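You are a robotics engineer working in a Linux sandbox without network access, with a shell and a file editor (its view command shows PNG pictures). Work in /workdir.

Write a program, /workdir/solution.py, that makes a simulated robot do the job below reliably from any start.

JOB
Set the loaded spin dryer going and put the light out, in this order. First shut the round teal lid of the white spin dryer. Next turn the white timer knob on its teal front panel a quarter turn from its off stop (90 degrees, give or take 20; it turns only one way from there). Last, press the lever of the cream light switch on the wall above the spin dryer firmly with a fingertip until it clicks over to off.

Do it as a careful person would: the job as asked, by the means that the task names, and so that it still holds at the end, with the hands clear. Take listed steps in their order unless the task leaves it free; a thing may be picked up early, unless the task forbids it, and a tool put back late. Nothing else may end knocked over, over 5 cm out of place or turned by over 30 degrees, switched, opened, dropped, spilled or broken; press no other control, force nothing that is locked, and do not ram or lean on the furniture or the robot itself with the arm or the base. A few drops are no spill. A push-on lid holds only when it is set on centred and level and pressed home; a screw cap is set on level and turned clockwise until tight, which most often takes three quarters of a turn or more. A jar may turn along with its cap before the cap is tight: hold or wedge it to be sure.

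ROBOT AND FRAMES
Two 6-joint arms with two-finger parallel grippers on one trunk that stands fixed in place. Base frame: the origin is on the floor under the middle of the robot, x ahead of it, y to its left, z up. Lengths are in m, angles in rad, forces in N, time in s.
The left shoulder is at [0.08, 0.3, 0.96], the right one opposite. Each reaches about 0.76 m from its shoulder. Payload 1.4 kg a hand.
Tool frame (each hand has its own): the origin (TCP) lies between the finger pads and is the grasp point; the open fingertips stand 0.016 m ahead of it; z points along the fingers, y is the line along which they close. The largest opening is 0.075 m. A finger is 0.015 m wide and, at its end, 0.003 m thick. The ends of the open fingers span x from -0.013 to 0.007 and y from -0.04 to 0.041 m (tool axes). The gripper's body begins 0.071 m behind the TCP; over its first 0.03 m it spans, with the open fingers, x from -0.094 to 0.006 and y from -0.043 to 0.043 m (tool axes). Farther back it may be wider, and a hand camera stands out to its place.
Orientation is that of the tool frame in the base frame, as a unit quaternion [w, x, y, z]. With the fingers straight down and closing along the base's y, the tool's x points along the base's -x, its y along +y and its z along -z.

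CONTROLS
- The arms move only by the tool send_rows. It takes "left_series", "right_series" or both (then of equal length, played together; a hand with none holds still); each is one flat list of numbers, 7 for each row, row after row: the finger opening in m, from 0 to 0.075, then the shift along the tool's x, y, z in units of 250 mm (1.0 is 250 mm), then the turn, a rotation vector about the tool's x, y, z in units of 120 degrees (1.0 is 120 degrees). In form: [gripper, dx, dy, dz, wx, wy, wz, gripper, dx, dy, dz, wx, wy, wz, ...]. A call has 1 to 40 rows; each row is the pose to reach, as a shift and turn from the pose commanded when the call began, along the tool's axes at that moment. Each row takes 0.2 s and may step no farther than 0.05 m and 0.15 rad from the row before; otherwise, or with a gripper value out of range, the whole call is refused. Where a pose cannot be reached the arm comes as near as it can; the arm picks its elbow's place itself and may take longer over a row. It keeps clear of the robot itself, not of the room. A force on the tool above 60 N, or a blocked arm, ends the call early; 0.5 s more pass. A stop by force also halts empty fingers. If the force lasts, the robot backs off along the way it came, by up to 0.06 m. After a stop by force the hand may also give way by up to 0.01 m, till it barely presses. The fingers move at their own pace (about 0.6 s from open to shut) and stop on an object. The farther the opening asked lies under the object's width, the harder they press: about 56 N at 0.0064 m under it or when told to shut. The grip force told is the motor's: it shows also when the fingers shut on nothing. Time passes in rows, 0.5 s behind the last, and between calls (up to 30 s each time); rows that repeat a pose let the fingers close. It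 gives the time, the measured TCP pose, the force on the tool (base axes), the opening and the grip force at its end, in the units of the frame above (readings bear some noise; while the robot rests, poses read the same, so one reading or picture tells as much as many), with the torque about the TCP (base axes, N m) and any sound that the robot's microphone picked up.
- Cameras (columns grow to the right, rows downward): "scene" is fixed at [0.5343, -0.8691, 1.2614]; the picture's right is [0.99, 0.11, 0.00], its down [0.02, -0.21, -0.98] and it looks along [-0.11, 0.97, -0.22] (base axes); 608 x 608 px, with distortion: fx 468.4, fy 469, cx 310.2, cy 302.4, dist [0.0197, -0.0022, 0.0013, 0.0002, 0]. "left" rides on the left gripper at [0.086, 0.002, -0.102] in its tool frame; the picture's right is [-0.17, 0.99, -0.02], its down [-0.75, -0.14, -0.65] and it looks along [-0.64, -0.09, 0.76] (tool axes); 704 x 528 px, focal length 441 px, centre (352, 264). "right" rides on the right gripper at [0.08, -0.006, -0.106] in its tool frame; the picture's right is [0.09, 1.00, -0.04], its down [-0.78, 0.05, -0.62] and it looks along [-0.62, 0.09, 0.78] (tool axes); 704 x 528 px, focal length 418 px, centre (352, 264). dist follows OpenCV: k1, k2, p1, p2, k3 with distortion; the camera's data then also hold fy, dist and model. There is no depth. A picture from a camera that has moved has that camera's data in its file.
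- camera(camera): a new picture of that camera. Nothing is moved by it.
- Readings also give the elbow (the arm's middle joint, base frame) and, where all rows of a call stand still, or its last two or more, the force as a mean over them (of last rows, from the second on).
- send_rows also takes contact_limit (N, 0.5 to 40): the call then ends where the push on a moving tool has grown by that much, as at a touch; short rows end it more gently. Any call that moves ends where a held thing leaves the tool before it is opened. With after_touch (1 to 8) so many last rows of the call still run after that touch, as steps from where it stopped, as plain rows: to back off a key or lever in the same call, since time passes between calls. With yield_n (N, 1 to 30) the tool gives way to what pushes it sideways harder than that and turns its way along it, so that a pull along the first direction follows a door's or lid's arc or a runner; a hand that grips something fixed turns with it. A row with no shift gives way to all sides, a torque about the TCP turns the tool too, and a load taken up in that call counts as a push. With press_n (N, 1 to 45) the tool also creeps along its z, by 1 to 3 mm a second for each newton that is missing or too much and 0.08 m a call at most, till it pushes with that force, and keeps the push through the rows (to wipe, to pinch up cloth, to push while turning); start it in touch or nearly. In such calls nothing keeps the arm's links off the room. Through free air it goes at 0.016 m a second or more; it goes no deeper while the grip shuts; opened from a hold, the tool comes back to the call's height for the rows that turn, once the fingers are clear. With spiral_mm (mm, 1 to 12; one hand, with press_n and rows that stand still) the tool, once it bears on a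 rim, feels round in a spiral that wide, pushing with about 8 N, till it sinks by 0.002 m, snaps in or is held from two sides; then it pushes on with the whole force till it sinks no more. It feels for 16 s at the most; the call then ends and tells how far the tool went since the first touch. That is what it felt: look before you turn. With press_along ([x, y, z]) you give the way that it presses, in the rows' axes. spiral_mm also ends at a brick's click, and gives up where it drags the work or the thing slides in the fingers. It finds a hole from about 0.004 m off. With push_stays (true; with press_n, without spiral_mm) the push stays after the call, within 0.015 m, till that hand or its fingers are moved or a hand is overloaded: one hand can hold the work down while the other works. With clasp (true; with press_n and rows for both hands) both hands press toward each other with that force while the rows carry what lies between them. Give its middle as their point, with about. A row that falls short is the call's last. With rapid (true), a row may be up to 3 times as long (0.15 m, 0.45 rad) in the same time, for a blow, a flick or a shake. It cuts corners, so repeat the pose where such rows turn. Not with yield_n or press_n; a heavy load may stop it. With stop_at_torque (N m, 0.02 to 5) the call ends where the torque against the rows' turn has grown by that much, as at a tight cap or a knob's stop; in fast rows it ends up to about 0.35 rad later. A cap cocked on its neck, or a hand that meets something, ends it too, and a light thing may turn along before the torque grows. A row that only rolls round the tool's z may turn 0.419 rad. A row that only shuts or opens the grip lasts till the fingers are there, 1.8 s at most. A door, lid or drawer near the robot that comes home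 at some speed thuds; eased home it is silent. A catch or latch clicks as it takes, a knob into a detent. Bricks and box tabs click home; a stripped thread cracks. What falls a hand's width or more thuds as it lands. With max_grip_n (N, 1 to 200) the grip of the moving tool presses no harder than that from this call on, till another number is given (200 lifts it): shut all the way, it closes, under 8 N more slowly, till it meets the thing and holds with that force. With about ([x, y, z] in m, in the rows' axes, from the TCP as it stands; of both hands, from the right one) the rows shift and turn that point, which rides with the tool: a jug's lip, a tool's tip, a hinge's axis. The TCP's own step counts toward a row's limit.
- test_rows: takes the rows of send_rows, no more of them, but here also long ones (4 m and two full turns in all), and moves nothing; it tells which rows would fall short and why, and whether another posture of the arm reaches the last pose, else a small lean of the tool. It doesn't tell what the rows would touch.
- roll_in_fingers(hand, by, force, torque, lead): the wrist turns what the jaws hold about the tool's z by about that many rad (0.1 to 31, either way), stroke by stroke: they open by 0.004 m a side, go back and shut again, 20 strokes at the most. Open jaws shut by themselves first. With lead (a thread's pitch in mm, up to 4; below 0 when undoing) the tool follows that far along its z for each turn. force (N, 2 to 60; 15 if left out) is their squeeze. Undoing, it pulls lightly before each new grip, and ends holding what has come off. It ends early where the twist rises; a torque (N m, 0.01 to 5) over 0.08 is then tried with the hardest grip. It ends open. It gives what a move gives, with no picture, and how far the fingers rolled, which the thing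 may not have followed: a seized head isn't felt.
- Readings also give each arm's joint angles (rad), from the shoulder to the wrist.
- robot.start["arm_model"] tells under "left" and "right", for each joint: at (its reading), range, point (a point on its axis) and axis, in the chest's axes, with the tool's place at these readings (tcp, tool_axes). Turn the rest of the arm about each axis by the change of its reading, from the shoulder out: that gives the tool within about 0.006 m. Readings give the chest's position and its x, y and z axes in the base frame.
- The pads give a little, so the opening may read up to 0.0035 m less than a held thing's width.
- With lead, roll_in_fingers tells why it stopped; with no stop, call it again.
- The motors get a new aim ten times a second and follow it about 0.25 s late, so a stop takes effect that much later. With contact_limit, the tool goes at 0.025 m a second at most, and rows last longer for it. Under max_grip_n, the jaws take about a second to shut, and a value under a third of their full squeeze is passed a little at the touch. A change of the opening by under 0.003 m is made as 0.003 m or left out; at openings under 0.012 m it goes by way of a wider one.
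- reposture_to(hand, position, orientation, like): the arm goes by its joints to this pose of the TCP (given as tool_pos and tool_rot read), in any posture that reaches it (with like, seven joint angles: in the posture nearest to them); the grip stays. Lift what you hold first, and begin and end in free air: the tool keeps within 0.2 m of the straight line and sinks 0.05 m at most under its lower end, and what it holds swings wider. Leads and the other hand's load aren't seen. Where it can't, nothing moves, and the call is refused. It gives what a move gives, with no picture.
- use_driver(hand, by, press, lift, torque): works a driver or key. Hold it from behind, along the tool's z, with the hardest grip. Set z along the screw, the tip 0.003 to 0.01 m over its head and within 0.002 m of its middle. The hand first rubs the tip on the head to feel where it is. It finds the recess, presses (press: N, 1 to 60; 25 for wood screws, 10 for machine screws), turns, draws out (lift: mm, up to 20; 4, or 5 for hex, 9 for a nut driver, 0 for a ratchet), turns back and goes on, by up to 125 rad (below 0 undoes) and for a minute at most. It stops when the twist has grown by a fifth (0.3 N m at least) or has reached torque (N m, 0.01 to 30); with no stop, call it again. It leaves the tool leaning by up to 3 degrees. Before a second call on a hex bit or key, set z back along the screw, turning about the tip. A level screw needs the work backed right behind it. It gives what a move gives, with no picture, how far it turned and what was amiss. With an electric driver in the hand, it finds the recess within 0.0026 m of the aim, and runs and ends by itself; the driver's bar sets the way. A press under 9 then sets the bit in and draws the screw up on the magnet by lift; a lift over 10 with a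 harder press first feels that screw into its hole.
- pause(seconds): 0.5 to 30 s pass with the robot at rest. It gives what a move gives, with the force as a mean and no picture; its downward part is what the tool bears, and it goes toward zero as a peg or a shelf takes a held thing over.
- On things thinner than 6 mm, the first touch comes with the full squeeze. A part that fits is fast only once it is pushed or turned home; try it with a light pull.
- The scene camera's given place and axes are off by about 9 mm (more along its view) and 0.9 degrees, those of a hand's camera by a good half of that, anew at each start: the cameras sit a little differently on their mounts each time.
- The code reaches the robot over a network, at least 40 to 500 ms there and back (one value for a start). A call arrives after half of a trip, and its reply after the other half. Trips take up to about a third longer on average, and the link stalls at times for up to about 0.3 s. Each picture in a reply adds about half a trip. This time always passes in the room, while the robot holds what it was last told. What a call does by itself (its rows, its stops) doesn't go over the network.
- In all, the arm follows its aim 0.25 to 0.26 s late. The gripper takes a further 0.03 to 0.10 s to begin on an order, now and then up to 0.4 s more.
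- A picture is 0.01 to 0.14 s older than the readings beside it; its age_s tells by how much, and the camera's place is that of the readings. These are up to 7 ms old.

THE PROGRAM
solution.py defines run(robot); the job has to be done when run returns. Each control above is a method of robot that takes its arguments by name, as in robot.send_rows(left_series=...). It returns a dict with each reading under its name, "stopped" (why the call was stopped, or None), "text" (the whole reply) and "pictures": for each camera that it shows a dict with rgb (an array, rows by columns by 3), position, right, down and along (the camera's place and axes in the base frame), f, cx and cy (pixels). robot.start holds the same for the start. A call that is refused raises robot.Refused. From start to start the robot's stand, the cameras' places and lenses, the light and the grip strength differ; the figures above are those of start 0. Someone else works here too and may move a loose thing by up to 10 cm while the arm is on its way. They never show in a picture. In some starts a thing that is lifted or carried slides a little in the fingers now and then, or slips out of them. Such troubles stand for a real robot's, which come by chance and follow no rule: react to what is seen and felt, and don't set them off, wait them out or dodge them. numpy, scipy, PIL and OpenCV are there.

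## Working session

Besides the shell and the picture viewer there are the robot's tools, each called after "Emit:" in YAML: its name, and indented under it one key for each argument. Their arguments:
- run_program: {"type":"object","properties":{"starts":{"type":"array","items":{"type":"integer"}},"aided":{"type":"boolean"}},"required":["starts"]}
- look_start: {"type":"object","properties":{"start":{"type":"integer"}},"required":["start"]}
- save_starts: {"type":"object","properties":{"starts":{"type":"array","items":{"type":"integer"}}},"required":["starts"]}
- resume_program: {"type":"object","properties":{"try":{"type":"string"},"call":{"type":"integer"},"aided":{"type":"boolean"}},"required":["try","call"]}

Start 0 reads:
time_s: 0.0
left_tool_pos: [0.398, 0.2971, 0.8852]
left_tool_rot: [0.002, 0.005, 1.0, -0.004]
left_contact_force: [-0.1, -0.2, 0.0]
left_moment: [0.0, -0.02, -0.02]
left_finger_gap: 0.075
left_gripper_force: 0.1
left_joint angles: [0.005, 0.466, 0.0, 1.627, 1.044, 1.564, -0.005]
left_elbow: [0.1989, 0.2989, 1.1961]
right_tool_pos: [0.3938, -0.2994, 0.8843]
right_tool_rot: [-0.006, -0.004, 1.0, -0.003]
right_contact_force: [0.4, 0.2, -0.5]
right_moment: [-0.02, -0.03, 0.03]
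right_finger_gap: 0.075
right_gripper_force: 0.0
right_joint angles: [0.005, 0.468, 0.0, 1.63, 1.056, 1.576, -0.003]
right_elbow: [0.1989, -0.2991, 1.1961]
chest position: [-0.0, 0.0001, 0.9601]
chest axes: [[1.0, 0.0, 0.0], [0.0, 1.0, 0.0], [0.0, 0.0, 1.0]]
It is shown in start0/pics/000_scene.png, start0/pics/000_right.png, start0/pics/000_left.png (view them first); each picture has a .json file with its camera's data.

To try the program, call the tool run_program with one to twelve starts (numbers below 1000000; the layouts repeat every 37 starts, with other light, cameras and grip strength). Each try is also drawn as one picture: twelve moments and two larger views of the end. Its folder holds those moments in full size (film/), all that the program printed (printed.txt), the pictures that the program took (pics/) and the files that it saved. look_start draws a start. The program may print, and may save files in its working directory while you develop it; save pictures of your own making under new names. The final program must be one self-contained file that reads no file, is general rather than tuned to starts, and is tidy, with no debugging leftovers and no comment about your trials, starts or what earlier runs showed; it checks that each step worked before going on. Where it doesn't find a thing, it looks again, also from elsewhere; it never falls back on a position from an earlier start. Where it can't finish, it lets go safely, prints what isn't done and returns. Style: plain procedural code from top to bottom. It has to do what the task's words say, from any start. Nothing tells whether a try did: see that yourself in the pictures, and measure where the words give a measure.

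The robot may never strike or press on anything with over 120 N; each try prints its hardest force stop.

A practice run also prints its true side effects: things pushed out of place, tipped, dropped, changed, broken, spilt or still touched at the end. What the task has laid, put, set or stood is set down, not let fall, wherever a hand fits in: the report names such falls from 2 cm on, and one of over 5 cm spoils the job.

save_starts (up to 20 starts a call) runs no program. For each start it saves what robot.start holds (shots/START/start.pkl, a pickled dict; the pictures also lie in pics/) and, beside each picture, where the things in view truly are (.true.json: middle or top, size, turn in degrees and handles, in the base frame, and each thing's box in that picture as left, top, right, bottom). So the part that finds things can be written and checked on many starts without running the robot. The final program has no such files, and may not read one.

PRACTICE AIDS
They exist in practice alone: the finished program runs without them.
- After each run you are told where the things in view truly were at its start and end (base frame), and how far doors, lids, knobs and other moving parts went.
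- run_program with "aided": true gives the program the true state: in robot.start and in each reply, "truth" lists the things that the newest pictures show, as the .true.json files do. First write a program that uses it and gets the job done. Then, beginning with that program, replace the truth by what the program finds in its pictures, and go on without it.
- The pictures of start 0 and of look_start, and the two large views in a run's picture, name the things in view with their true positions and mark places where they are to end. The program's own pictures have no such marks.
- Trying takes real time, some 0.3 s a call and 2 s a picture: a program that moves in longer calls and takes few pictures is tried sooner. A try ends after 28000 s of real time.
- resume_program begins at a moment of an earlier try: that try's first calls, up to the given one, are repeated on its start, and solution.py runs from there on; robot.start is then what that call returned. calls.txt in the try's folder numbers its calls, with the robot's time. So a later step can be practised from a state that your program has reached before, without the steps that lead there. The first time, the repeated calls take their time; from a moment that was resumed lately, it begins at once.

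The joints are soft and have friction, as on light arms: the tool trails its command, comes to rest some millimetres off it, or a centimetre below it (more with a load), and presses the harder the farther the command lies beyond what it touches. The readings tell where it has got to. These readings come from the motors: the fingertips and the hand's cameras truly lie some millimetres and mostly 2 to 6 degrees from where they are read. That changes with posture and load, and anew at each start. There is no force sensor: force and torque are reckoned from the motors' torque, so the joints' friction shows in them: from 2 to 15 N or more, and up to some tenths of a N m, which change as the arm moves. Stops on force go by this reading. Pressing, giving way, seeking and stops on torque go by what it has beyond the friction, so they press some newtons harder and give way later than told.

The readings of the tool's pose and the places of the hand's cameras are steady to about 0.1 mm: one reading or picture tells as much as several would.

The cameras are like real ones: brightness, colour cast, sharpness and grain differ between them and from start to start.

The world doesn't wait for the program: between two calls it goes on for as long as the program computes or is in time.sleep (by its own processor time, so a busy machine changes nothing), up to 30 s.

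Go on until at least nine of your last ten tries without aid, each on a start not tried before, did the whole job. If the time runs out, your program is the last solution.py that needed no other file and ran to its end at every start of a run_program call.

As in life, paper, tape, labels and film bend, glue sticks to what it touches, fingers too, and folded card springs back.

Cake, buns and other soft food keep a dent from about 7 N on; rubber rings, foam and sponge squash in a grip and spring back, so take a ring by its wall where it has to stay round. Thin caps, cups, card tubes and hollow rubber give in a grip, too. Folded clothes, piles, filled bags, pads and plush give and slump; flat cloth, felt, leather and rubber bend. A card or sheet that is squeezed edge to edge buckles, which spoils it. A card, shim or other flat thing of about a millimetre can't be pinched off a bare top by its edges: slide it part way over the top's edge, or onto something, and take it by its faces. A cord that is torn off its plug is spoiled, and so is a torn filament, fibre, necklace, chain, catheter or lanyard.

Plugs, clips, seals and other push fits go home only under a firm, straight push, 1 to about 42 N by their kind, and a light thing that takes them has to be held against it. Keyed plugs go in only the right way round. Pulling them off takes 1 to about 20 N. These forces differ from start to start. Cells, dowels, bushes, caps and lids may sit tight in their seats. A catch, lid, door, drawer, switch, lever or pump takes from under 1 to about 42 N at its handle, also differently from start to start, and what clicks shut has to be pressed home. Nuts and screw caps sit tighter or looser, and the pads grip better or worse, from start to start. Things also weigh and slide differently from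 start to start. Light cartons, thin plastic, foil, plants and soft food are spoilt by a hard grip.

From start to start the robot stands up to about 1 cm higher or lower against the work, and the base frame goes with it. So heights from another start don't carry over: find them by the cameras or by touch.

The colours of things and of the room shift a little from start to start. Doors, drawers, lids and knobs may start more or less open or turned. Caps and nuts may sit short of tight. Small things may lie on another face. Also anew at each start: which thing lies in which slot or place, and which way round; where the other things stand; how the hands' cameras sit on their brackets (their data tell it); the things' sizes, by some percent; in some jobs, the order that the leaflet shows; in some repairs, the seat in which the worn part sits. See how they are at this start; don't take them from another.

```bash
cd /workdir && ls -laR . | head -50 && cat start0/pics/*.json; nproc; python3 -c "import cv2, numpy, scipy; print(cv2.__version__, numpy.__version__, scipy.__version__)"; pip list 2>/dev/null
```

```text
.:
total 16
drwxr-xr-x  4 agent agent 4096 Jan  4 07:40 .
drwxr-xr-x 22 root  root  4096 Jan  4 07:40 ..
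drwxr-xr-x  2 agent agent 4096 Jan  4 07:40 pics
drwxr-xr-x  3 agent agent 4096 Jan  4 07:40 start0

./pics:
total 8
drwxr-xr-x 2 agent agent 4096 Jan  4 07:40 .
drwxr-xr-x 4 agent agent 4096 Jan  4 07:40 ..

./start0:
total 12
drwxr-xr-x 3 agent agent 4096 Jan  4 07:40 .
drwxr-xr-x 4 agent agent 4096 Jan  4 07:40 ..
drwxr-xr-x 2 agent agent 4096 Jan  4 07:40 pics

./start0/pics:
total 1480
drwxr-xr-x 2 agent agent   4096 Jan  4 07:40 .
drwxr-xr-x 3 agent agent   4096 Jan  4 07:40 ..
-rw-r--r-- 1 agent agent    196 Jan  1  1970 000_left.json
-rw-r--r-- 1 agent agent 545626 Jan  1  1970 000_left.png
-rw-r--r-- 1 agent agent    198 Jan  1  1970 000_right.json
-rw-r--r-- 1 agent agent 473094 Jan  1  1970 000_right.png
-rw-r--r-- 1 agent agent    275 Jan  1  1970 000_scene.json
-rw-r--r-- 1 agent agent 470371 Jan  1  1970 000_scene.png
{"position": [0.311, 0.3007, 0.9869], "right": [0.1795, 0.9836, 0.0158], "down": [0.7439, -0.1463, 0.652], "along": [0.6437, -0.1054, -0.758], "f": 441.2, "cx": 352.0, "cy": 264.0, "age_s": 0.097}{"position": [0.3153, -0.305, 0.9921], "right": [-0.1006, 0.9944, 0.0325], "down": [0.7859, 0.0593, 0.6156], "along": [0.6102, 0.0874, -0.7874], "f": 418.0, "cx": 352.0, "cy": 264.0, "age_s": 0.097}{"position": [0.5343, -0.8691, 1.2614], "right": [0.994, 0.1095, 0.0], "down": [0.0237, -0.2149, -0.9764], "along": [-0.1069, 0.9705, -0.2162], "f": 468.4, "cx": 310.2, "cy": 302.4, "fy": 469.0, "dist": [0.0197, -0.0022, 0.0013, 0.0002, 0], "model": "radial", "age_s": 0.116}2
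4.12.0 2.3.5 1.16.1
```

View /workdir/start0/pics/000_scene.png

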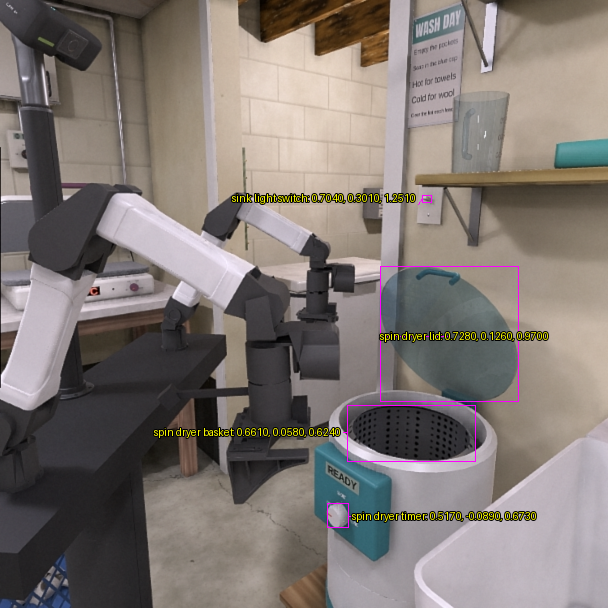

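View /workdir/start0/pics/000_right.png

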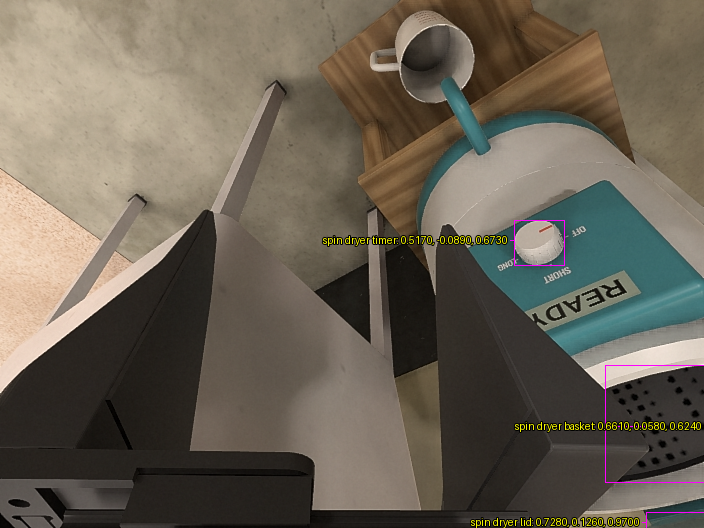

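View /workdir/start0/pics/000_left.png

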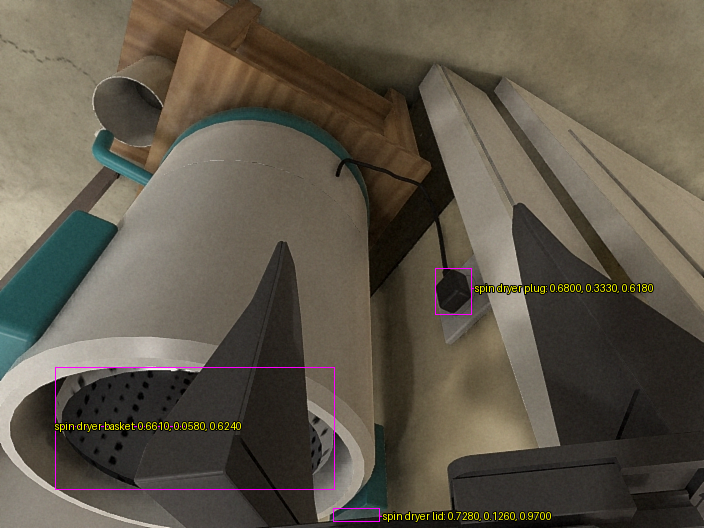

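Emit:
save_starts:
  starts: [0,1,2,3,4,5,6,7,8,9,10,11,12,13,14,15,16,17,18,19]

```text
shots/0: start.pkl, pics/000_scene.true.json, pics/000_right.true.json, pics/000_left.true.json
shots/1: start.pkl, pics/000_scene.true.json, pics/000_right.true.json, pics/000_left.true.json
shots/2: start.pkl, pics/000_scene.true.json, pics/000_right.true.json, pics/000_left.true.json
shots/3: start.pkl, pics/000_scene.true.json, pics/000_right.true.json, pics/000_left.true.json
shots/4: start.pkl, pics/000_scene.true.json, pics/000_right.true.json, pics/000_left.true.json
shots/5: start.pkl, pics/000_scene.true.json, pics/000_right.true.json, pics/000_left.true.json
shots/6: start.pkl, pics/000_scene.true.json, pics/000_right.true.json, pics/000_left.true.json
shots/7: start.pkl, pics/000_scene.true.json, pics/000_right.true.json, pics/000_left.true.json
shots/8: start.pkl, pics/000_scene.true.json, pics/000_right.true.json, pics/000_left.true.json
shots/9: start.pkl, pics/000_scene.true.json, pics/000_right.true.json, pics/000_left.true.json
shots/10: start.pkl, pics/000_scene.true.json, pics/000_right.true.json, pics/000_left.true.json
shots/11: start.pkl, pics/000_scene.true.json, pics/000_right.true.json, pics/000_left.true.json
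shots/12: start.pkl, pics/000_scene.true.json, pics/000_right.true.json, pics/000_left.true.json
shots/13: start.pkl, pics/000_scene.true.json, pics/000_right.true.json, pics/000_left.true.json
shots/14: start.pkl, pics/000_scene.true.json, pics/000_right.true.json, pics/000_left.true.json
shots/15: start.pkl, pics/000_scene.true.json, pics/000_right.true.json, pics/000_left.true.json
shots/16: start.pkl, pics/000_scene.true.json, pics/000_right.true.json, pics/000_left.true.json
shots/17: start.pkl, pics/000_scene.true.json, pics/000_right.true.json, pics/000_left.true.json
shots/18: start.pkl, pics/000_scene.true.json, pics/000_right.true.json, pics/000_left.true.json
shots/19: start.pkl, pics/000_scene.true.json, pics/000_right.true.json, pics/000_left.true.json
```

```bash
cd /workdir && ls -R shots/0; for c in scene right left; do cat shots/0/pics/000_$c.true.json; echo; done; python3 -c "
import pickle
d=pickle.load(open('shots/0/start.pkl','rb'))
for k,v in d.items():
    if k=='pictures':
        for c,p in v.items(): print(c,{a:(b if a!='rgb' else b.shape) for a,b in p.items()})
    else: print(k,repr(v))
"
```

```text
shots/0:
pics
start.pkl

shots/0/pics:
000_left.json
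000_left.png
000_left.true.json
000_right.json
000_right.png
000_right.true.json
000_scene.json
000_scene.png
000_scene.true.json
{"time_s": 0.0, "things": [{"name": "spin dryer lid", "centre": [0.728, 0.126, 0.97], "handles": [[0.719, 0.116, 1.102]], "moves": "turns", "axis": [-0.71, 0.7, 0.0], "pivot": [0.777, 0.176, 0.818], "now": 68.3, "shut_open": [0.0, 88.0], "box": [380, 266, 518, 401]}, {"name": "spin dryer timer", "centre": [0.517, -0.089, 0.673], "handles": [[0.516, -0.089, 0.673]], "moves": "turns", "axis": [0.7, 0.71, 0.0], "pivot": [0.524, -0.081, 0.673], "now": 0.0, "shut_open": [0.0, 180.0], "box": [327, 503, 348, 527]}, {"name": "sink light switch", "centre": [0.704, 0.301, 1.251], "handles": [[0.7, 0.297, 1.253]], "moves": "turns", "axis": [-0.71, 0.7, 0.0], "pivot": [0.711, 0.308, 1.248], "now": 36.0, "shut_open": [0.0, 36.0], "box": [422, 195, 431, 202]}, {"name": "spin dryer plug", "centre": [0.68, 0.333, 0.618], "size": [0.036, 0.04, 0.043], "yaw": -45.0, "tilt": 90, "foot_top_z": [0.598, 0.638]}, {"name": "spin dryer basket", "centre": [0.661, 0.058, 0.624], "moves": "turns", "axis": [0.0, 0.0, 1.0], "pivot": [0.661, 0.058, 0.598], "now": 0.0, "shut_open": [0.0, 360.0], "box": [347, 405, 475, 461]}]}
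{"time_s": 0.0, "things": [{"name": "spin dryer lid", "centre": [0.728, 0.126, 0.97], "handles": [[0.719, 0.116, 1.102]], "moves": "turns", "axis": [-0.71, 0.7, 0.0], "pivot": [0.777, 0.176, 0.818], "now": 68.3, "shut_open": [0.0, 88.0], "box": [646, 512, 704, 528]}, {"name": "spin dryer timer", "centre": [0.517, -0.089, 0.673], "handles": [[0.516, -0.089, 0.673]], "moves": "turns", "axis": [0.7, 0.71, 0.0], "pivot": [0.524, -0.081, 0.673], "now": 0.0, "shut_open": [0.0, 180.0], "box": [514, 220, 564, 265]}, {"name": "sink light switch", "centre": [0.704, 0.301, 1.251], "handles": [[0.7, 0.297, 1.253]], "moves": "turns", "axis": [-0.71, 0.7, 0.0], "pivot": [0.711, 0.308, 1.248], "now": 36.0, "shut_open": [0.0, 36.0]}, {"name": "spin dryer plug", "centre": [0.68, 0.333, 0.618], "size": [0.036, 0.04, 0.043], "yaw": -45.0, "tilt": 90, "foot_top_z": [0.598, 0.638]}, {"name": "spin dryer basket", "centre": [0.661, 0.058, 0.624], "moves": "turns", "axis": [0.0, 0.0, 1.0], "pivot": [0.661, 0.058, 0.598], "now": 0.0, "shut_open": [0.0, 360.0], "box": [605, 365, 704, 482]}]}
{"time_s": 0.0, "things": [{"name": "spin dryer lid", "centre": [0.728, 0.126, 0.97], "handles": [[0.719, 0.116, 1.102]], "moves": "turns", "axis": [-0.71, 0.7, 0.0], "pivot": [0.777, 0.176, 0.818], "now": 68.3, "shut_open": [0.0, 88.0], "box": [333, 508, 379, 521]}, {"name": "spin dryer timer", "centre": [0.517, -0.089, 0.673], "handles": [[0.516, -0.089, 0.673]], "moves": "turns", "axis": [0.7, 0.71, 0.0], "pivot": [0.524, -0.081, 0.673], "now": 0.0, "shut_open": [0.0, 180.0]}, {"name": "sink light switch", "centre": [0.704, 0.301, 1.251], "handles": [[0.7, 0.297, 1.253]], "moves": "turns", "axis": [-0.71, 0.7, 0.0], "pivot": [0.711, 0.308, 1.248], "now": 36.0, "shut_open": [0.0, 36.0]}, {"name": "spin dryer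 plug", "centre": [0.68, 0.333, 0.618], "size": [0.036, 0.04, 0.043], "yaw": -45.0, "tilt": 90, "foot_top_z": [0.598, 0.638], "box": [435, 268, 471, 314]}, {"name": "spin dryer basket", "centre": [0.661, 0.058, 0.624], "moves": "turns", "axis": [0.0, 0.0, 1.0], "pivot": [0.661, 0.058, 0.598], "now": 0.0, "shut_open": [0.0, 360.0], "box": [55, 367, 334, 489]}]}
stopped None
text 'time_s: 0.0\nleft_tool_pos: [0.398, 0.2971, 0.8852]\nleft_tool_rot: [0.002, 0.005, 1.0, -0.004]\nleft_contact_force: [-0.1, -0.2, 0.0]\nleft_moment: [0.0, -0.02, -0.02]\nleft_finger_gap: 0.075\nleft_gripper_force: 0.1\nleft_joint angles: [0.005, 0.466, 0.0, 1.627, 1.044, 1.564, -0.005]\nleft_elbow: [0.1989, 0.2989, 1.1961]\nright_tool_pos: [0.3938, -0.2994, 0.8843]\nright_tool_rot: [-0.006, -0.004, 1.0, -0.003]\nright_contact_force: [0.4, 0.2, -0.5]\nright_moment: [-0.02, -0.03, 0.03]\nright_finger_gap: 0.075\nright_gripper_force: 0.0\nright_joint angles: [0.005, 0.468, 0.0, 1.63, 1.056, 1.576, -0.003]\nright_elbow: [0.1989, -0.2991, 1.1961]\nchest position: [-0.0, 0.0001, 0.9601]\nchest axes: [[1.0, 0.0, 0.0], [0.0, 1.0, 0.0], [0.0, 0.0, 1.0]]'
time_s 0.0
left_tool_pos [0.398, 0.2971, 0.8852]
left_tool_rot [0.002, 0.005, 1.0, -0.004]
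left_contact_force [-0.1, -0.2, 0.0]
left_moment [0.0, -0.02, -0.02]
left_finger_gap 0.075
left_gripper_force 0.1
left_joint angles [0.005, 0.466, 0.0, 1.627, 1.044, 1.564, -0.005]
left_elbow [0.1989, 0.2989, 1.1961]
right_tool_pos [0.3938, -0.2994, 0.8843]
right_tool_rot [-0.006, -0.004, 1.0, -0.003]
right_contact_force [0.4, 0.2, -0.5]
right_moment [-0.02, -0.03, 0.03]
right_finger_gap 0.075
right_gripper_force 0.0
right_joint angles [0.005, 0.468, 0.0, 1.63, 1.056, 1.576, -0.003]
right_elbow [0.1989, -0.2991, 1.1961]
chest position [-0.0, 0.0001, 0.9601]
chest axes [[1.0, 0.0, 0.0], [0.0, 1.0, 0.0], [0.0, 0.0, 1.0]]
scene {'position': array([ 0.5343, -0.8691,  1.2614]), 'right': array([0.994 , 0.1095, 0.    ]), 'down': array([ 0.0237, -0.2149, -0.9764]), 'along': array([-0.1069,  0.9705, -0.2162]), 'f': 468.4, 'cx': 310.2, 'cy': 302.4, 'fy': 469.0, 'dist': array([ 0.0197, -0.0022,  0.0013,  0.0002,  0.    ]), 'model': 'radial', 'age_s': 0.116, 'rgb': (608, 608, 3)}
right {'position': array([ 0.3153, -0.305 ,  0.9921]), 'right': array([-0.1006,  0.9944,  0.0325]), 'down': array([0.7859, 0.0593, 0.6156]), 'along': array([ 0.6102,  0.0874, -0.7874]), 'f': 418.0, 'cx': 352.0, 'cy': 264.0, 'age_s': 0.097, 'rgb': (528, 704, 3)}
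left {'position': array([0.311 , 0.3007, 0.9869]), 'right': array([0.1795, 0.9836, 0.0158]), 'down': array([ 0.7439, -0.1463,  0.652 ]), 'along': array([ 0.6437, -0.1054, -0.758 ]), 'f': 441.2, 'cx': 352.0, 'cy': 264.0, 'age_s': 0.097, 'rgb': (528, 704, 3)}
arm_model {'left': {'at': [0.00576, 0.466, 0.0, 1.62717, 1.04441, 1.56451, -0.00454], 'range': [[-2.58309, 3.01942], [-1.53589, 2.05949], [0.0, 0.0], [0.03491, 3.05433], [-1.53589, 1.53589], [0.03491, 3.10669], [-2.05949, 2.05949]], 'point': [[0.06, 0.3, -0.0409], [0.08, 0.2999, 0.0], [0.08, 0.2999, 0.0], [0.1986, 0.2992, 0.2359], [0.4409, 0.2978, 0.1656], [0.4807, 0.2976, 0.0918], [0.4413, 0.2976, 0.0563]], 'axis': [[0.0, 0.0, -1.0], [0.0058, 1.0, 0.0], [0.0, 0.0, 0.0], [0.0058, 1.0, 0.0], [0.0058, 1.0, 0.0], [1.0, -0.0058, 0.0041], [-0.004, 0.0064, 1.0]], 'slides': [False, False, False, False, False, False, False], 'tcp': [0.3978, 0.2972, -0.0749], 'tool_axes': [[-0.9999, 0.0104, -0.0041], [0.0104, 0.9999, -0.0063], [0.004, -0.0064, -1.0]]}, 'right': {'at': [0.00489, 0.46827, 0.0, 1.63031, 1.0561, 1.5769, -0.00384], 'range': [[-2.58309, 3.01942], [-1.53589, 2.05949], [0.0, 0.0], [0.03491, 3.05433], [-1.53589, 1.53589], [0.03491, 3.10669], [-2.05949, 2.05949]], 'point': [[0.06, -0.3, -0.0409], [0.08, -0.2999, 0.0], [0.08, -0.2999, 0.0], [0.1991, -0.2993, 0.2356], [0.441, -0.2981, 0.164], [0.4795, -0.2979, 0.0895], [0.4396, -0.2983, 0.0548]], 'axis': [[0.0, 0.0, 1.0], [-0.005, 1.0, 0.0], [0.0, 0.0, 0.0], [-0.005, 1.0, 0.0], [-0.005, 1.0, 0.0], [-0.9999, -0.005, 0.013], [-0.013, -0.0061, -0.9999]], 'slides': [False, False, False, False, False, False, False], 'tcp': [0.3939, -0.2995, -0.0757], 'tool_axes': [[-0.9999, -0.0088, 0.0131], [-0.0089, 0.9999, -0.006], [-0.013, -0.0061, -0.9999]]}}
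```

```bash
cd /workdir && mkdir -p tmp && python3 -c "
import cv2,numpy as np
for g in range(2):
    ims=[cv2.imread(f'shots/{s}/pics/000_scene.png') for s in range(g*9,g*9+9)]
    print([i.shape for i in ims])
    ims=[cv2.resize(i,(608,608)) for i in ims]
    cv2.imwrite(f'tmp/m{g}.png',np.vstack([np.hstack(ims[r*3:r*3+3]) for r in range(3)]))
"
```

```text
[(608, 608, 3), (608, 608, 3), (608, 608, 3), (608, 608, 3), (608, 608, 3), (608, 608, 3), (608, 608, 3), (608, 608, 3), (608, 608, 3)]
[(608, 608, 3), (608, 608, 3), (608, 608, 3), (608, 608, 3), (608, 608, 3), (608, 608, 3), (608, 608, 3), (608, 608, 3), (608, 608, 3)]
```

View /workdir/tmp/m0.png

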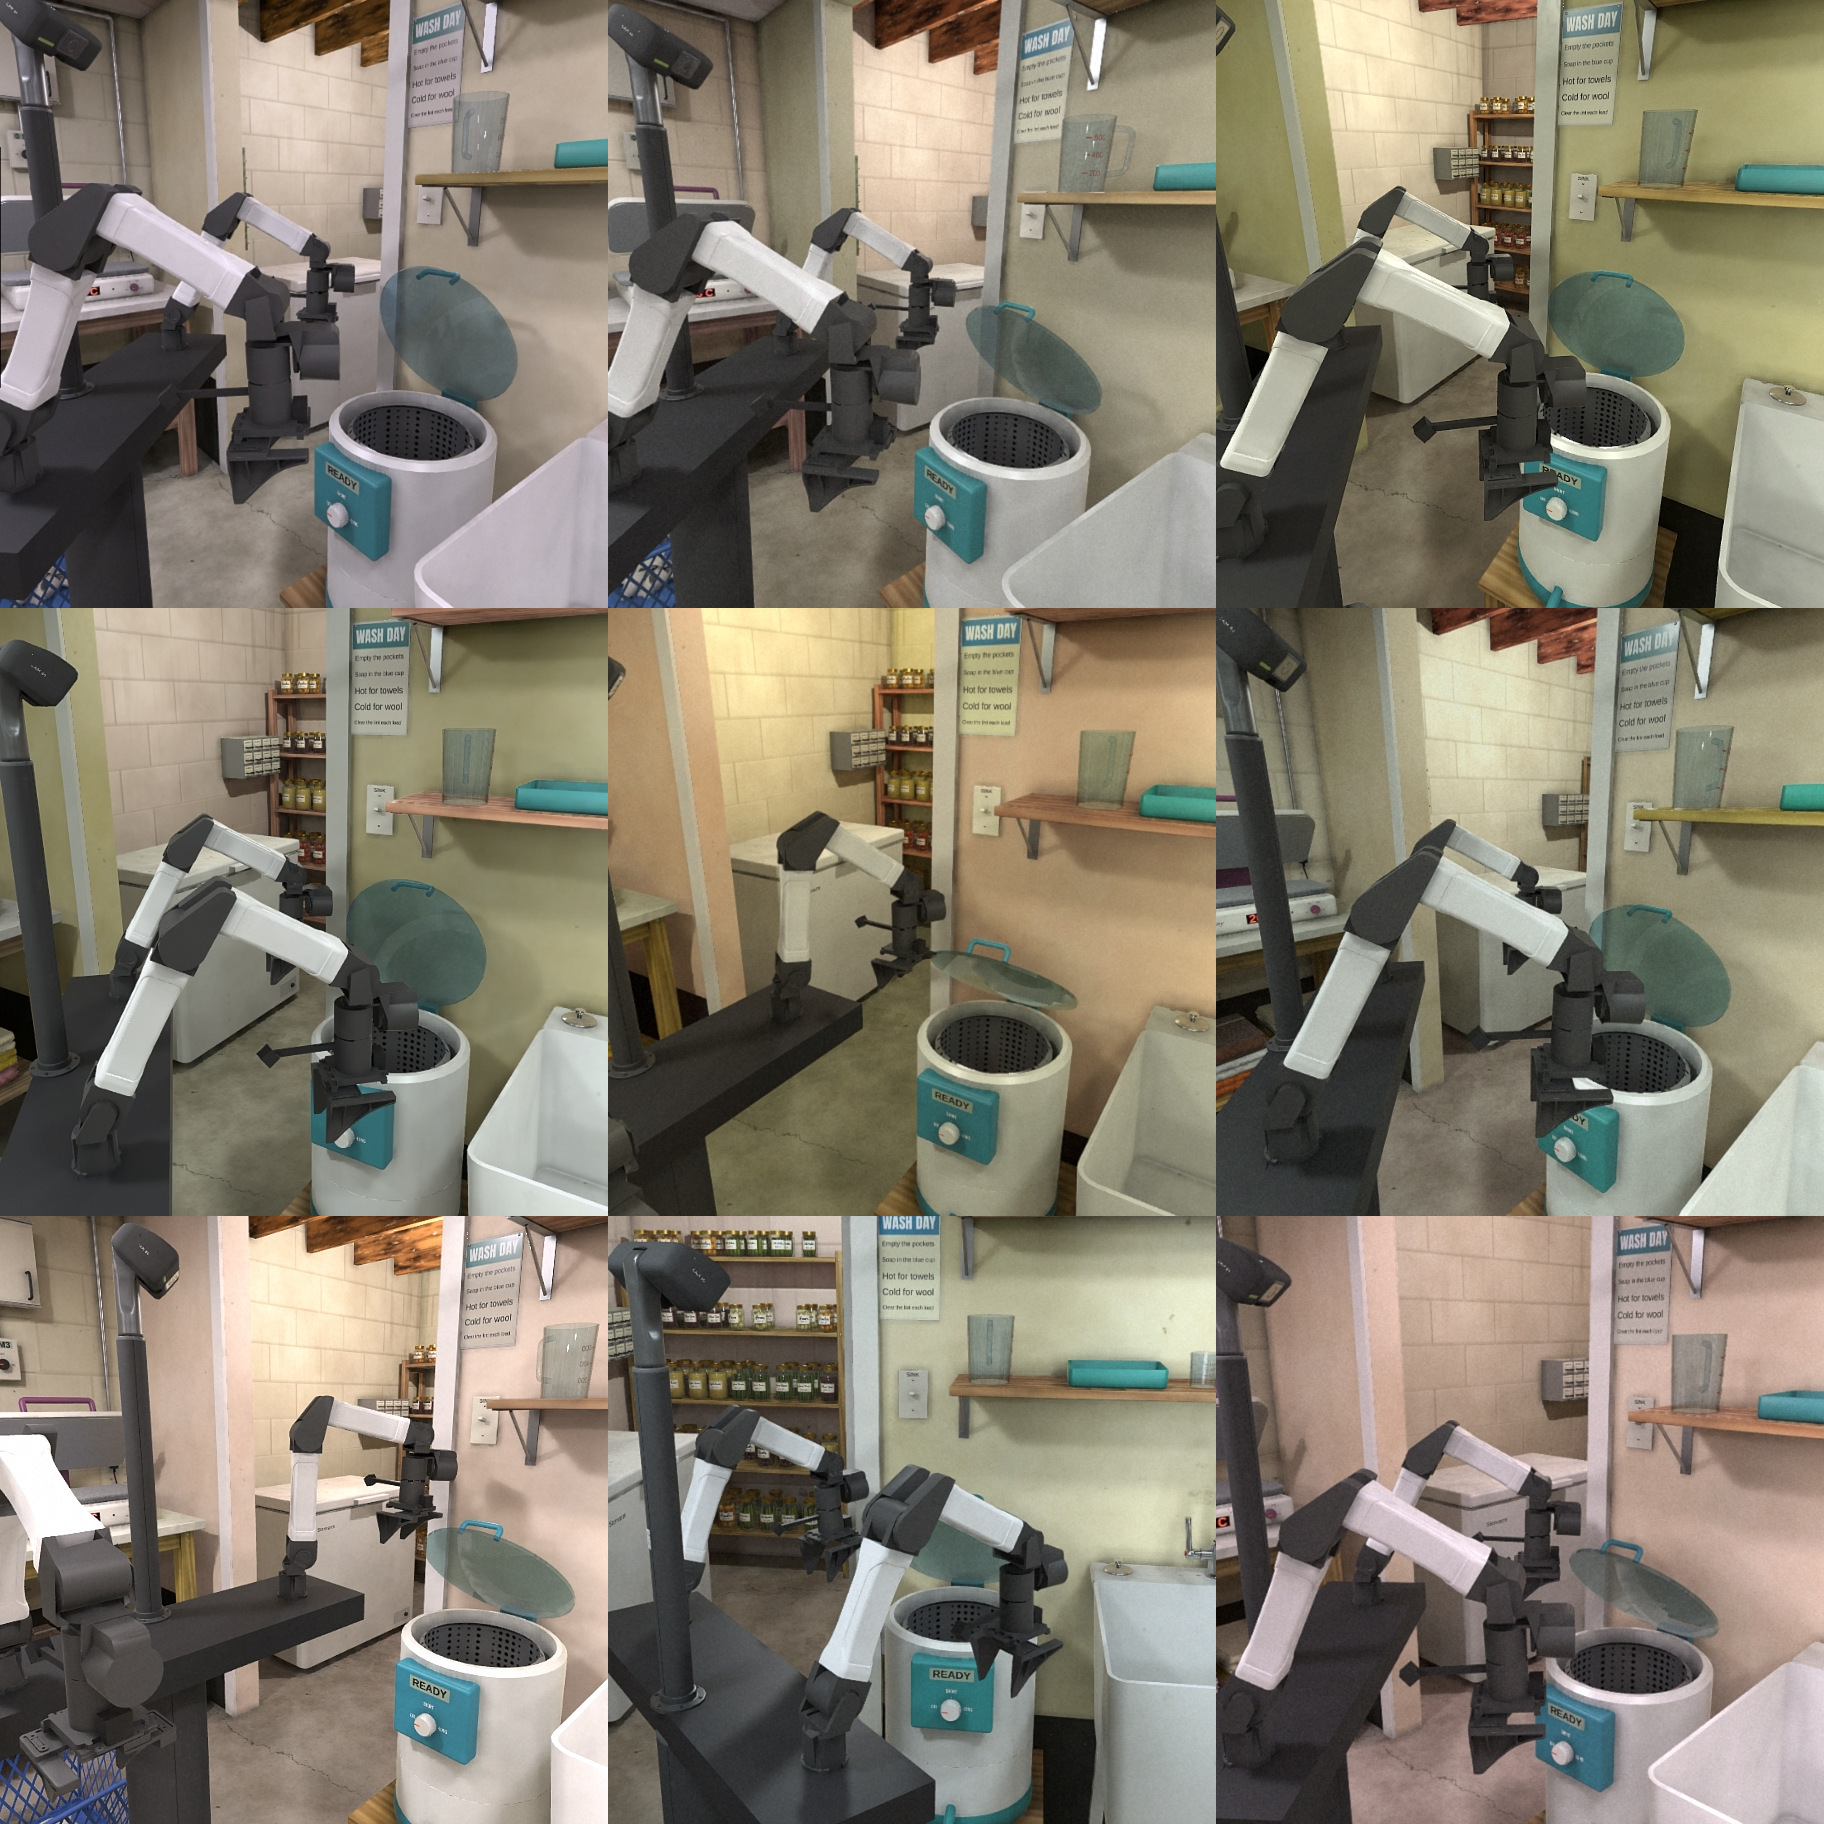

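Emit:
save_starts:
  starts: [20,21,22,23,24,25,26,27,28,29,30,31,32,33,34,35,36,37,38,39]

```text
shots/20: start.pkl, pics/000_scene.true.json, pics/000_right.true.json, pics/000_left.true.json
shots/21: start.pkl, pics/000_scene.true.json, pics/000_right.true.json, pics/000_left.true.json
shots/22: start.pkl, pics/000_scene.true.json, pics/000_right.true.json, pics/000_left.true.json
shots/23: start.pkl, pics/000_scene.true.json, pics/000_right.true.json, pics/000_left.true.json
shots/24: start.pkl, pics/000_scene.true.json, pics/000_right.true.json, pics/000_left.true.json
shots/25: start.pkl, pics/000_scene.true.json, pics/000_right.true.json, pics/000_left.true.json
shots/26: start.pkl, pics/000_scene.true.json, pics/000_right.true.json, pics/000_left.true.json
shots/27: start.pkl, pics/000_scene.true.json, pics/000_right.true.json, pics/000_left.true.json
shots/28: start.pkl, pics/000_scene.true.json, pics/000_right.true.json, pics/000_left.true.json
shots/29: start.pkl, pics/000_scene.true.json, pics/000_right.true.json, pics/000_left.true.json
shots/30: start.pkl, pics/000_scene.true.json, pics/000_right.true.json, pics/000_left.true.json
shots/31: start.pkl, pics/000_scene.true.json, pics/000_right.true.json, pics/000_left.true.json
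shots/32: start.pkl, pics/000_scene.true.json, pics/000_right.true.json, pics/000_left.true.json
shots/33: start.pkl, pics/000_scene.true.json, pics/000_right.true.json, pics/000_left.true.json
shots/34: start.pkl, pics/000_scene.true.json, pics/000_right.true.json, pics/000_left.true.json
shots/35: start.pkl, pics/000_scene.true.json, pics/000_right.true.json, pics/000_left.true.json
shots/36: start.pkl, pics/000_scene.true.json, pics/000_right.true.json, pics/000_left.true.json
shots/37: start.pkl, pics/000_scene.true.json, pics/000_right.true.json, pics/000_left.true.json
shots/38: start.pkl, pics/000_scene.true.json, pics/000_right.true.json, pics/000_left.true.json
shots/39: start.pkl, pics/000_scene.true.json, pics/000_right.true.json, pics/000_left.true.json
```

```bash
cd /workdir && cat > tmp/common.py <<'E'
import json,pickle,numpy as np,glob,os
def truth(s):
    T={}
    for c in ['scene','right','left']:
        for t in json.load(open(f'/workdir/shots/{s}/pics/000_{c}.true.json'))['things']:
            T.setdefault(t['name'],t)
    return T
def start(s): return pickle.load(open(f'/workdir/shots/{s}/start.pkl','rb'))
def allstarts(): return sorted(int(os.path.basename(p)) for p in glob.glob('/workdir/shots/*'))
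E
cd tmp; python3 -c "
from common import *
np.set_printoptions(precision=3,suppress=True,linewidth=200)
for s in range(40):
    T=truth(s);d=start(s)
    L=T['spin dryer lid'];K=T['spin dryer timer'];S=T['sink light switch'];B=T.get('spin dryer basket')
    v=np.array(L['pivot'])-K['pivot']; a=np.arctan2(v[1],v[0]); R=np.array([[np.cos(a),np.sin(a),0],[-np.sin(a),np.cos(a),0],[0,0,1]])
    o=np.array(K['pivot'])
    print(s,'yaw %.1f'%np.degrees(a),'K',o,'Lp',R@v,'lid',L['now'],'S',R@(S['pivot']-o),S['now'],K['now'],'Sb',S['pivot'], R@(B['pivot']-o) if B else None)
for s in range(40):
    T=truth(s);d=start(s)
    p=d['pictures']['scene']
    print(s,p['position'],p['along'],p['f'],np.array(d['left_tool_pos']),np.array(d['right_tool_pos']),d['pictures']['left']['f'],d['pictures']['right']['f'],[k for k in T if k not in ('spin dryer lid','spin dryer timer','sink light switch','spin dryer basket','spin dryer plug')])
"
```

```text
0 yaw 45.4 K [ 0.524 -0.081  0.673] Lp [0.361 0.    0.145] lid 68.3 S [0.408 0.14  0.575] 36.0 0.0 Sb [0.711, 0.308, 1.248] [ 0.195 -0.    -0.075]
1 yaw 48.2 K [ 0.546 -0.074  0.683] Lp [ 0.36  -0.     0.145] lid 52.8 S [0.408 0.14  0.575] 36.0 0.0 Sb [0.714, 0.323, 1.258] [ 0.195 -0.    -0.075]
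2 yaw 51.4 K [ 0.564 -0.128  0.668] Lp [0.361 0.    0.145] lid 67.1 S [0.409 0.14  0.575] 36.0 0.0 Sb [0.709, 0.279, 1.243] None
3 yaw 47.4 K [ 0.493 -0.065  0.68 ] Lp [0.36  0.    0.145] lid 74.5 S [0.408 0.14  0.575] 36.0 0.0 Sb [0.667, 0.33, 1.255] [ 0.195  0.    -0.075]
4 yaw 92.7 K [0.439 0.369 0.679] Lp [0.36  0.    0.145] lid 40.5 S [0.408 0.14  0.575] 36.0 0.0 Sb [0.28, 0.77, 1.254] [ 0.195 -0.    -0.075]
5 yaw 39.5 K [ 0.481 -0.135  0.672] Lp [ 0.36  -0.     0.145] lid 65.1 S [0.408 0.14  0.575] 36.0 0.0 Sb [0.707, 0.232, 1.247] None
6 yaw 92.2 K [0.41  0.349 0.675] Lp [0.36  0.    0.145] lid 45.3 S [0.408 0.14  0.575] 36.0 0.0 Sb [0.254, 0.751, 1.25] [ 0.195 -0.001 -0.075]
7 yaw 45.8 K [ 0.498 -0.048  0.681] Lp [0.36  0.    0.145] lid 51.5 S [0.408 0.14  0.575] 36.0 0.0 Sb [0.682, 0.342, 1.256] [ 0.195  0.    -0.075]Traceback (most recent call last):
  File "<string>", line 6, in <module>
    L=T['spin dryer lid'];K=T['spin dryer timer'];S=T['sink light switch'];B=T.get('spin dryer basket')
                                                    ~^^^^^^^^^^^^^^^^^^^^^
KeyError: 'sink light switch'
```

```bash
cd /workdir/tmp; python3 -c "
from common import *
np.set_printoptions(precision=3,suppress=True,linewidth=200)
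for s in range(40):
    T=truth(s);d=start(s)
    L=T.get('spin dryer lid');K=T.get('spin dryer timer');S=T.get('sink light switch');B=T.get('spin dryer basket')
    if K is None or L is None: print(s,list(T)); continue
    v=np.array(L['pivot'])-K['pivot']; a=np.arctan2(v[1],v[0]); R=np.array([[np.cos(a),np.sin(a),0],[-np.sin(a),np.cos(a),0],[0,0,1]])
    o=np.array(K['pivot'])
    p=d['pictures']['scene']
    print(s,'yaw %.1f'%np.degrees(a),'K',o,'Lp',R@v,'lid',L['now'],'S',(R@(S['pivot']-o),S['now']) if S else None,K['now'])
for s in range(40):
    T=truth(s);d=start(s)
    p=d['pictures']['scene']
    print(s,p['position'],p['along'],p['f'],np.array(d['left_tool_pos']),np.array(d['right_tool_pos']),d['pictures']['left']['f'],d['pictures']['right']['f'],[k for k in T if k not in ('spin dryer lid','spin dryer timer','sink light switch','spin dryer basket','spin dryer plug')])
"
```

```text
0 yaw 45.4 K [ 0.524 -0.081  0.673] Lp [0.361 0.    0.145] lid 68.3 S (array([0.408, 0.14 , 0.575]), 36.0) 0.0
1 yaw 48.2 K [ 0.546 -0.074  0.683] Lp [ 0.36  -0.     0.145] lid 52.8 S (array([0.408, 0.14 , 0.575]), 36.0) 0.0
2 yaw 51.4 K [ 0.564 -0.128  0.668] Lp [0.361 0.    0.145] lid 67.1 S (array([0.409, 0.14 , 0.575]), 36.0) 0.0
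3 yaw 47.4 K [ 0.493 -0.065  0.68 ] Lp [0.36  0.    0.145] lid 74.5 S (array([0.408, 0.14 , 0.575]), 36.0) 0.0
4 yaw 92.7 K [0.439 0.369 0.679] Lp [0.36  0.    0.145] lid 40.5 S (array([0.408, 0.14 , 0.575]), 36.0) 0.0
5 yaw 39.5 K [ 0.481 -0.135  0.672] Lp [ 0.36  -0.     0.145] lid 65.1 S (array([0.408, 0.14 , 0.575]), 36.0) 0.0
6 yaw 92.2 K [0.41  0.349 0.675] Lp [0.36  0.    0.145] lid 45.3 S (array([0.408, 0.14 , 0.575]), 36.0) 0.0
7 yaw 45.8 K [ 0.498 -0.048  0.681] Lp [0.36  0.    0.145] lid 51.5 S (array([0.408, 0.14 , 0.575]), 36.0) 0.0
8 yaw 50.1 K [0.513 0.022 0.671] Lp [0.36  0.    0.145] lid 45.0 S None 0.0
9 yaw 51.3 K [ 0.521 -0.005  0.666] Lp [0.36  0.    0.145] lid 49.1 S (array([0.408, 0.14 , 0.575]), 36.0) 0.0
10 yaw 42.2 K [ 0.422 -0.216  0.678] Lp [0.36  0.    0.145] lid 76.0 S None 0.0
11 yaw 44.2 K [ 0.523 -0.091  0.672] Lp [0.36  0.    0.145] lid 59.6 S (array([0.408, 0.14 , 0.575]), 36.0) 0.0
12 yaw 45.5 K [ 0.506 -0.015  0.668] Lp [0.359 0.    0.145] lid 81.4 S (array([0.408, 0.14 , 0.575]), 36.0) 0.0
13 yaw 41.8 K [ 0.503 -0.163  0.669] Lp [0.36  0.    0.145] lid 84.5 S (array([0.408, 0.139, 0.575]), 36.0) 0.0
14 yaw 39.7 K [ 0.505 -0.073  0.678] Lp [0.36  0.    0.145] lid 55.3 S (array([0.409, 0.14 , 0.575]), 36.0) 0.0
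15 yaw 38.2 K [ 0.383 -0.245  0.669] Lp [0.36  0.    0.145] lid 43.4 S None 0.0
16 yaw 51.7 K [ 0.538 -0.054  0.672] Lp [0.36  0.    0.145] lid 58.7 S (array([0.408, 0.14 , 0.575]), 36.0) 0.0
17 yaw 50.3 K [ 0.458 -0.159  0.673] Lp [0.36  0.    0.145] lid 39.7 S (array([0.408, 0.139, 0.575]), 36.0) 0.0
18 yaw 43.1 K [ 0.449 -0.12   0.681] Lp [ 0.36  -0.     0.145] lid 88.0 S (array([0.409, 0.14 , 0.575]), 36.0) 0.0
19 yaw 38.6 K [ 0.44  -0.084  0.682] Lp [ 0.361 -0.     0.145] lid 44.9 S (array([0.408, 0.14 , 0.576]), 36.0) 0.0
20 yaw 38.2 K [ 0.474 -0.132  0.674] Lp [0.36  0.    0.145] lid 82.7 S (array([0.408, 0.14 , 0.575]), 36.0) 0.0
21 yaw 43.4 K [ 0.385 -0.174  0.675] Lp [0.359 0.    0.145] lid 62.4 S (array([0.408, 0.14 , 0.575]), 36.0) 0.0
22 yaw 47.1 K [ 0.53  -0.035  0.674] Lp [0.36  0.    0.145] lid 84.2 S None 0.0
23 yaw 43.8 K [ 0.497 -0.042  0.673] Lp [ 0.36  -0.     0.145] lid 73.9 S (array([0.408, 0.14 , 0.575]), 36.0) 0.0
24 yaw 46.0 K [ 0.536 -0.066  0.673] Lp [0.36  0.    0.145] lid 86.1 S (array([0.408, 0.14 , 0.575]), 36.0) 0.0
25 yaw 40.0 K [ 0.496 -0.091  0.67 ] Lp [ 0.361 -0.     0.144] lid 79.5 S (array([0.409, 0.14 , 0.574]), 36.0) 0.0
26 yaw 90.2 K [0.442 0.34  0.674] Lp [0.36  0.    0.145] lid 66.9 S (array([0.407, 0.141, 0.575]), 36.0) 0.0
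27 yaw 38.5 K [ 0.448 -0.108  0.676] Lp [ 0.36  -0.     0.145] lid 84.4 S (array([0.408, 0.141, 0.575]), 36.0) 0.0
28 yaw 45.6 K [ 0.53  -0.083  0.674] Lp [ 0.36  -0.     0.145] lid 83.5 S (array([0.408, 0.14 , 0.575]), 36.0) 0.0
29 yaw 50.1 K [ 0.544 -0.035  0.684] Lp [0.36  0.    0.145] lid 52.0 S (array([0.408, 0.139, 0.575]), 36.0) 0.0
30 yaw 45.7 K [ 0.537 -0.046  0.677] Lp [ 0.361 -0.     0.145] lid 41.0 S (array([0.408, 0.14 , 0.575]), 36.0) 0.0
31 yaw 40.4 K [ 0.504 -0.094  0.669] Lp [0.36  0.    0.145] lid 69.1 S (array([0.408, 0.14 , 0.575]), 36.0) 0.0
32 yaw 91.4 K [0.441 0.343 0.669] Lp [ 0.36  -0.     0.145] lid 71.9 S (array([0.409, 0.14 , 0.575]), 36.0) 0.0
33 yaw 39.8 K [ 0.448 -0.087  0.67 ] Lp [ 0.359 -0.     0.145] lid 84.8 S (array([0.408, 0.139, 0.575]), 36.0) 0.0
34 yaw 45.3 K [ 0.525 -0.111  0.677] Lp [0.36  0.    0.145] lid 80.0 S (array([0.409, 0.14 , 0.575]), 36.0) 0.0
35 yaw 49.2 K [ 0.553 -0.052  0.683] Lp [0.361 0.    0.145] lid 71.2 S (array([0.409, 0.14 , 0.575]), 36.0) 0.0
36 yaw 50.1 K [ 0.564 -0.016  0.678] Lp [ 0.36  -0.     0.145] lid 76.7 S None 0.0
37 yaw 45.4 K [ 0.524 -0.081  0.673] Lp [0.361 0.    0.145] lid 68.3 S (array([0.408, 0.14 , 0.575]), 36.0) 0.0
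38 yaw 48.2 K [ 0.546 -0.074  0.683] Lp [ 0.36  -0.     0.145] lid 52.8 S (array([0.408, 0.14 , 0.575]), 36.0) 0.0
39 yaw 51.4 K [ 0.564 -0.128  0.668] Lp [0.361 0.    0.145] lid 67.1 S (array([0.409, 0.14 , 0.575]), 36.0) 0.0
0 [ 0.534 -0.869  1.261] [-0.107  0.971 -0.216] 468.4 [0.398 0.297 0.885] [ 0.394 -0.299  0.884] 441.2 418.0 []
1 [ 0.608 -0.842  1.294] [-0.167  0.957 -0.238] 451.1 [0.397 0.297 0.885] [ 0.397 -0.298  0.884] 429.8 424.0 []
2 [ 0.338 -0.854  1.384] [ 0.144  0.929 -0.341] 446.3 [0.397 0.298 0.885] [ 0.397 -0.299  0.884] 383.0 387.3 []
3 [ 0.2   -1.17   1.486] [ 0.174  0.937 -0.303] 666.8 [0.399 0.298 0.885] [ 0.397 -0.297  0.884] 378.0 444.0 []
4 [ 0.921 -0.495  1.513] [-0.525  0.772 -0.357] 591.7 [0.162 0.539 0.889] [ 0.397 -0.3    0.884] 368.9 438.9 []
5 [ 0.322 -0.893  1.329] [ 0.09   0.956 -0.281] 470.5 [0.398 0.301 0.885] [ 0.398 -0.298  0.884] 430.7 352.2 []
6 [ 0.99  -0.494  1.29 ] [-0.718  0.663 -0.212] 556.2 [0.159 0.54  0.985] [ 0.397 -0.3    0.884] 389.4 444.1 []
7 [-0.491 -1.276  1.58 ] [ 0.556  0.782 -0.281] 853.8 [0.394 0.301 0.892] [ 0.396 -0.299  0.884] 390.8 407.5 []
8 [ 0.521 -1.151  1.437] [-0.068  0.961 -0.268] 693.9 [0.398 0.3   0.885] [ 0.396 -0.3    0.884] 400.9 426.9 []
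9 [-0.004 -1.011  1.589] [ 0.356  0.854 -0.379] 681.6 [0.398 0.3   0.885] [ 0.397 -0.3    0.884] 417.8 400.6 []
10 [ 0.38  -1.6    1.738] [ 0.013  0.922 -0.387] 837.0 [0.305 0.298 0.885] [ 0.398 -0.298  0.884] 395.4 397.5 []
11 [ 0.539 -0.874  1.248] [-0.111  0.973 -0.205] 466.4 [0.398 0.302 0.885] [ 0.396 -0.299  0.884] 380.9 404.0 []
12 [ 0.672 -0.834  1.268] [-0.256  0.944 -0.207] 489.1 [0.394 0.297 0.897] [ 0.398 -0.297  0.884] 429.4 424.8 []
13 [ 0.256 -1.531  1.77 ] [ 0.123  0.905 -0.408] 837.0 [0.398 0.297 0.886] [ 0.398 -0.298  0.884] 383.5 368.5 []
14 [ 0.184 -1.174  1.446] [ 0.201  0.94  -0.277] 656.5 [0.397 0.3   0.885] [ 0.398 -0.3    0.884] 385.7 376.6 []
15 [-1.424 -1.349  1.452] [ 0.796  0.581 -0.168] 845.4 [0.394 0.301 0.891] [ 0.397 -0.298  0.884] 408.5 377.4 []
16 [ 0.428 -0.85   1.284] [ 0.014  0.97  -0.242] 478.9 [0.399 0.297 0.886] [ 0.399 -0.299  0.884] 370.7 353.1 []
17 [-0.579 -1.372  1.409] [ 0.563  0.803 -0.195] 828.7 [0.306 0.298 0.885] [ 0.397 -0.299  0.884] 410.7 392.3 []
18 [ 0.164 -0.867  1.391] [ 0.241  0.915 -0.322] 482.0 [0.398 0.297 0.886] [ 0.393 -0.299  0.884] 359.8 439.4 []
19 [-0.187 -1.113  1.366] [ 0.468  0.857 -0.216] 677.9 [0.397 0.298 0.885] [ 0.398 -0.298  0.884] 387.5 437.4 []
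20 [ 0.436 -0.891  1.369] [-0.032  0.951 -0.308] 463.3 [0.397 0.297 0.885] [ 0.397 -0.3    0.884] 364.1 388.7 []
21 [-0.061 -0.831  1.399] [ 0.436  0.834 -0.339] 469.3 [0.306 0.298 0.885] [ 0.399 -0.298  0.884] 361.8 420.0 []
22 [ 0.641 -1.468  1.774] [-0.104  0.913 -0.395] 820.5 [0.398 0.297 0.886] [ 0.397 -0.297  0.884] 412.5 377.4 []
23 [ 0.399 -0.865  1.319] [ 0.02   0.966 -0.258] 489.3 [0.396 0.298 0.897] [ 0.398 -0.3    0.884] 378.5 369.7 []
24 [ 0.471 -0.85   1.322] [-0.018  0.963 -0.27 ] 463.0 [0.397 0.297 0.884] [ 0.398 -0.298  0.884] 415.3 433.5 []
25 [ 0.389 -0.862  1.383] [ 0.035  0.946 -0.322] 466.3 [0.398 0.301 0.885] [ 0.397 -0.299  0.884] 419.9 403.9 []
26 [ 0.648 -0.677  1.463] [-0.271  0.908 -0.32 ] 597.4 [0.158 0.536 0.887] [ 0.397 -0.299  0.886] 401.5 438.2 []
27 [ 0.81  -0.811  1.331] [-0.428  0.871 -0.243] 488.2 [0.396 0.298 0.886] [ 0.398 -0.3    0.883] 373.0 371.1 []
28 [ 0.809 -0.779  1.345] [-0.377  0.884 -0.277] 468.7 [0.398 0.297 0.885] [ 0.397 -0.299  0.884] 403.5 419.6 []
29 [ 0.315 -1.159  1.422] [ 0.119  0.959 -0.259] 665.0 [0.396 0.297 0.889] [ 0.395 -0.299  0.884] 416.8 354.5 []
30 [ 0.516 -0.836  1.344] [-0.071  0.957 -0.282] 486.3 [0.397 0.297 0.886] [ 0.397 -0.298  0.884] 431.0 441.5 []
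31 [ 0.225 -1.142  1.581] [ 0.179  0.908 -0.378] 636.0 [0.399 0.299 0.885] [ 0.398 -0.3    0.884] 395.8 440.2 []
32 [ 0.75  -1.03   1.468] [-0.276  0.927 -0.254] 788.0 [0.158 0.539 0.884] [ 0.398 -0.3    0.884] 409.8 366.8 []
33 [-0.335 -1.353  1.775] [ 0.451  0.801 -0.393] 845.4 [0.396 0.299 0.884] [ 0.397 -0.3    0.882] 370.2 443.3 []
34 [ 0.472 -0.867  1.347] [-0.025  0.955 -0.294] 446.3 [0.398 0.297 0.884] [ 0.398 -0.299  0.884] 441.3 429.6 []
35 [ 0.411 -1.157  1.474] [ 0.053  0.953 -0.298] 674.0 [0.398 0.297 0.885] [ 0.397 -0.3    0.884] 385.8 370.9 []
36 [ 0.603 -0.784  1.399] [-0.102  0.938 -0.331] 458.4 [0.398 0.299 0.886] [ 0.399 -0.298  0.884] 399.8 353.8 []
37 [ 0.125 -1.133  1.499] [ 0.259  0.911 -0.321] 650.1 [0.398 0.297 0.885] [ 0.394 -0.3    0.884] 401.3 352.3 []
38 [ 0.401 -0.85   1.312] [ 0.053  0.964 -0.259] 458.4 [0.398 0.297 0.885] [ 0.397 -0.298  0.884] 421.4 387.8 []
39 [ 0.265 -1.202  1.419] [ 0.171  0.946 -0.275] 658.6 [0.397 0.297 0.885] [ 0.397 -0.299  0.884] 377.4 429.5 []
```

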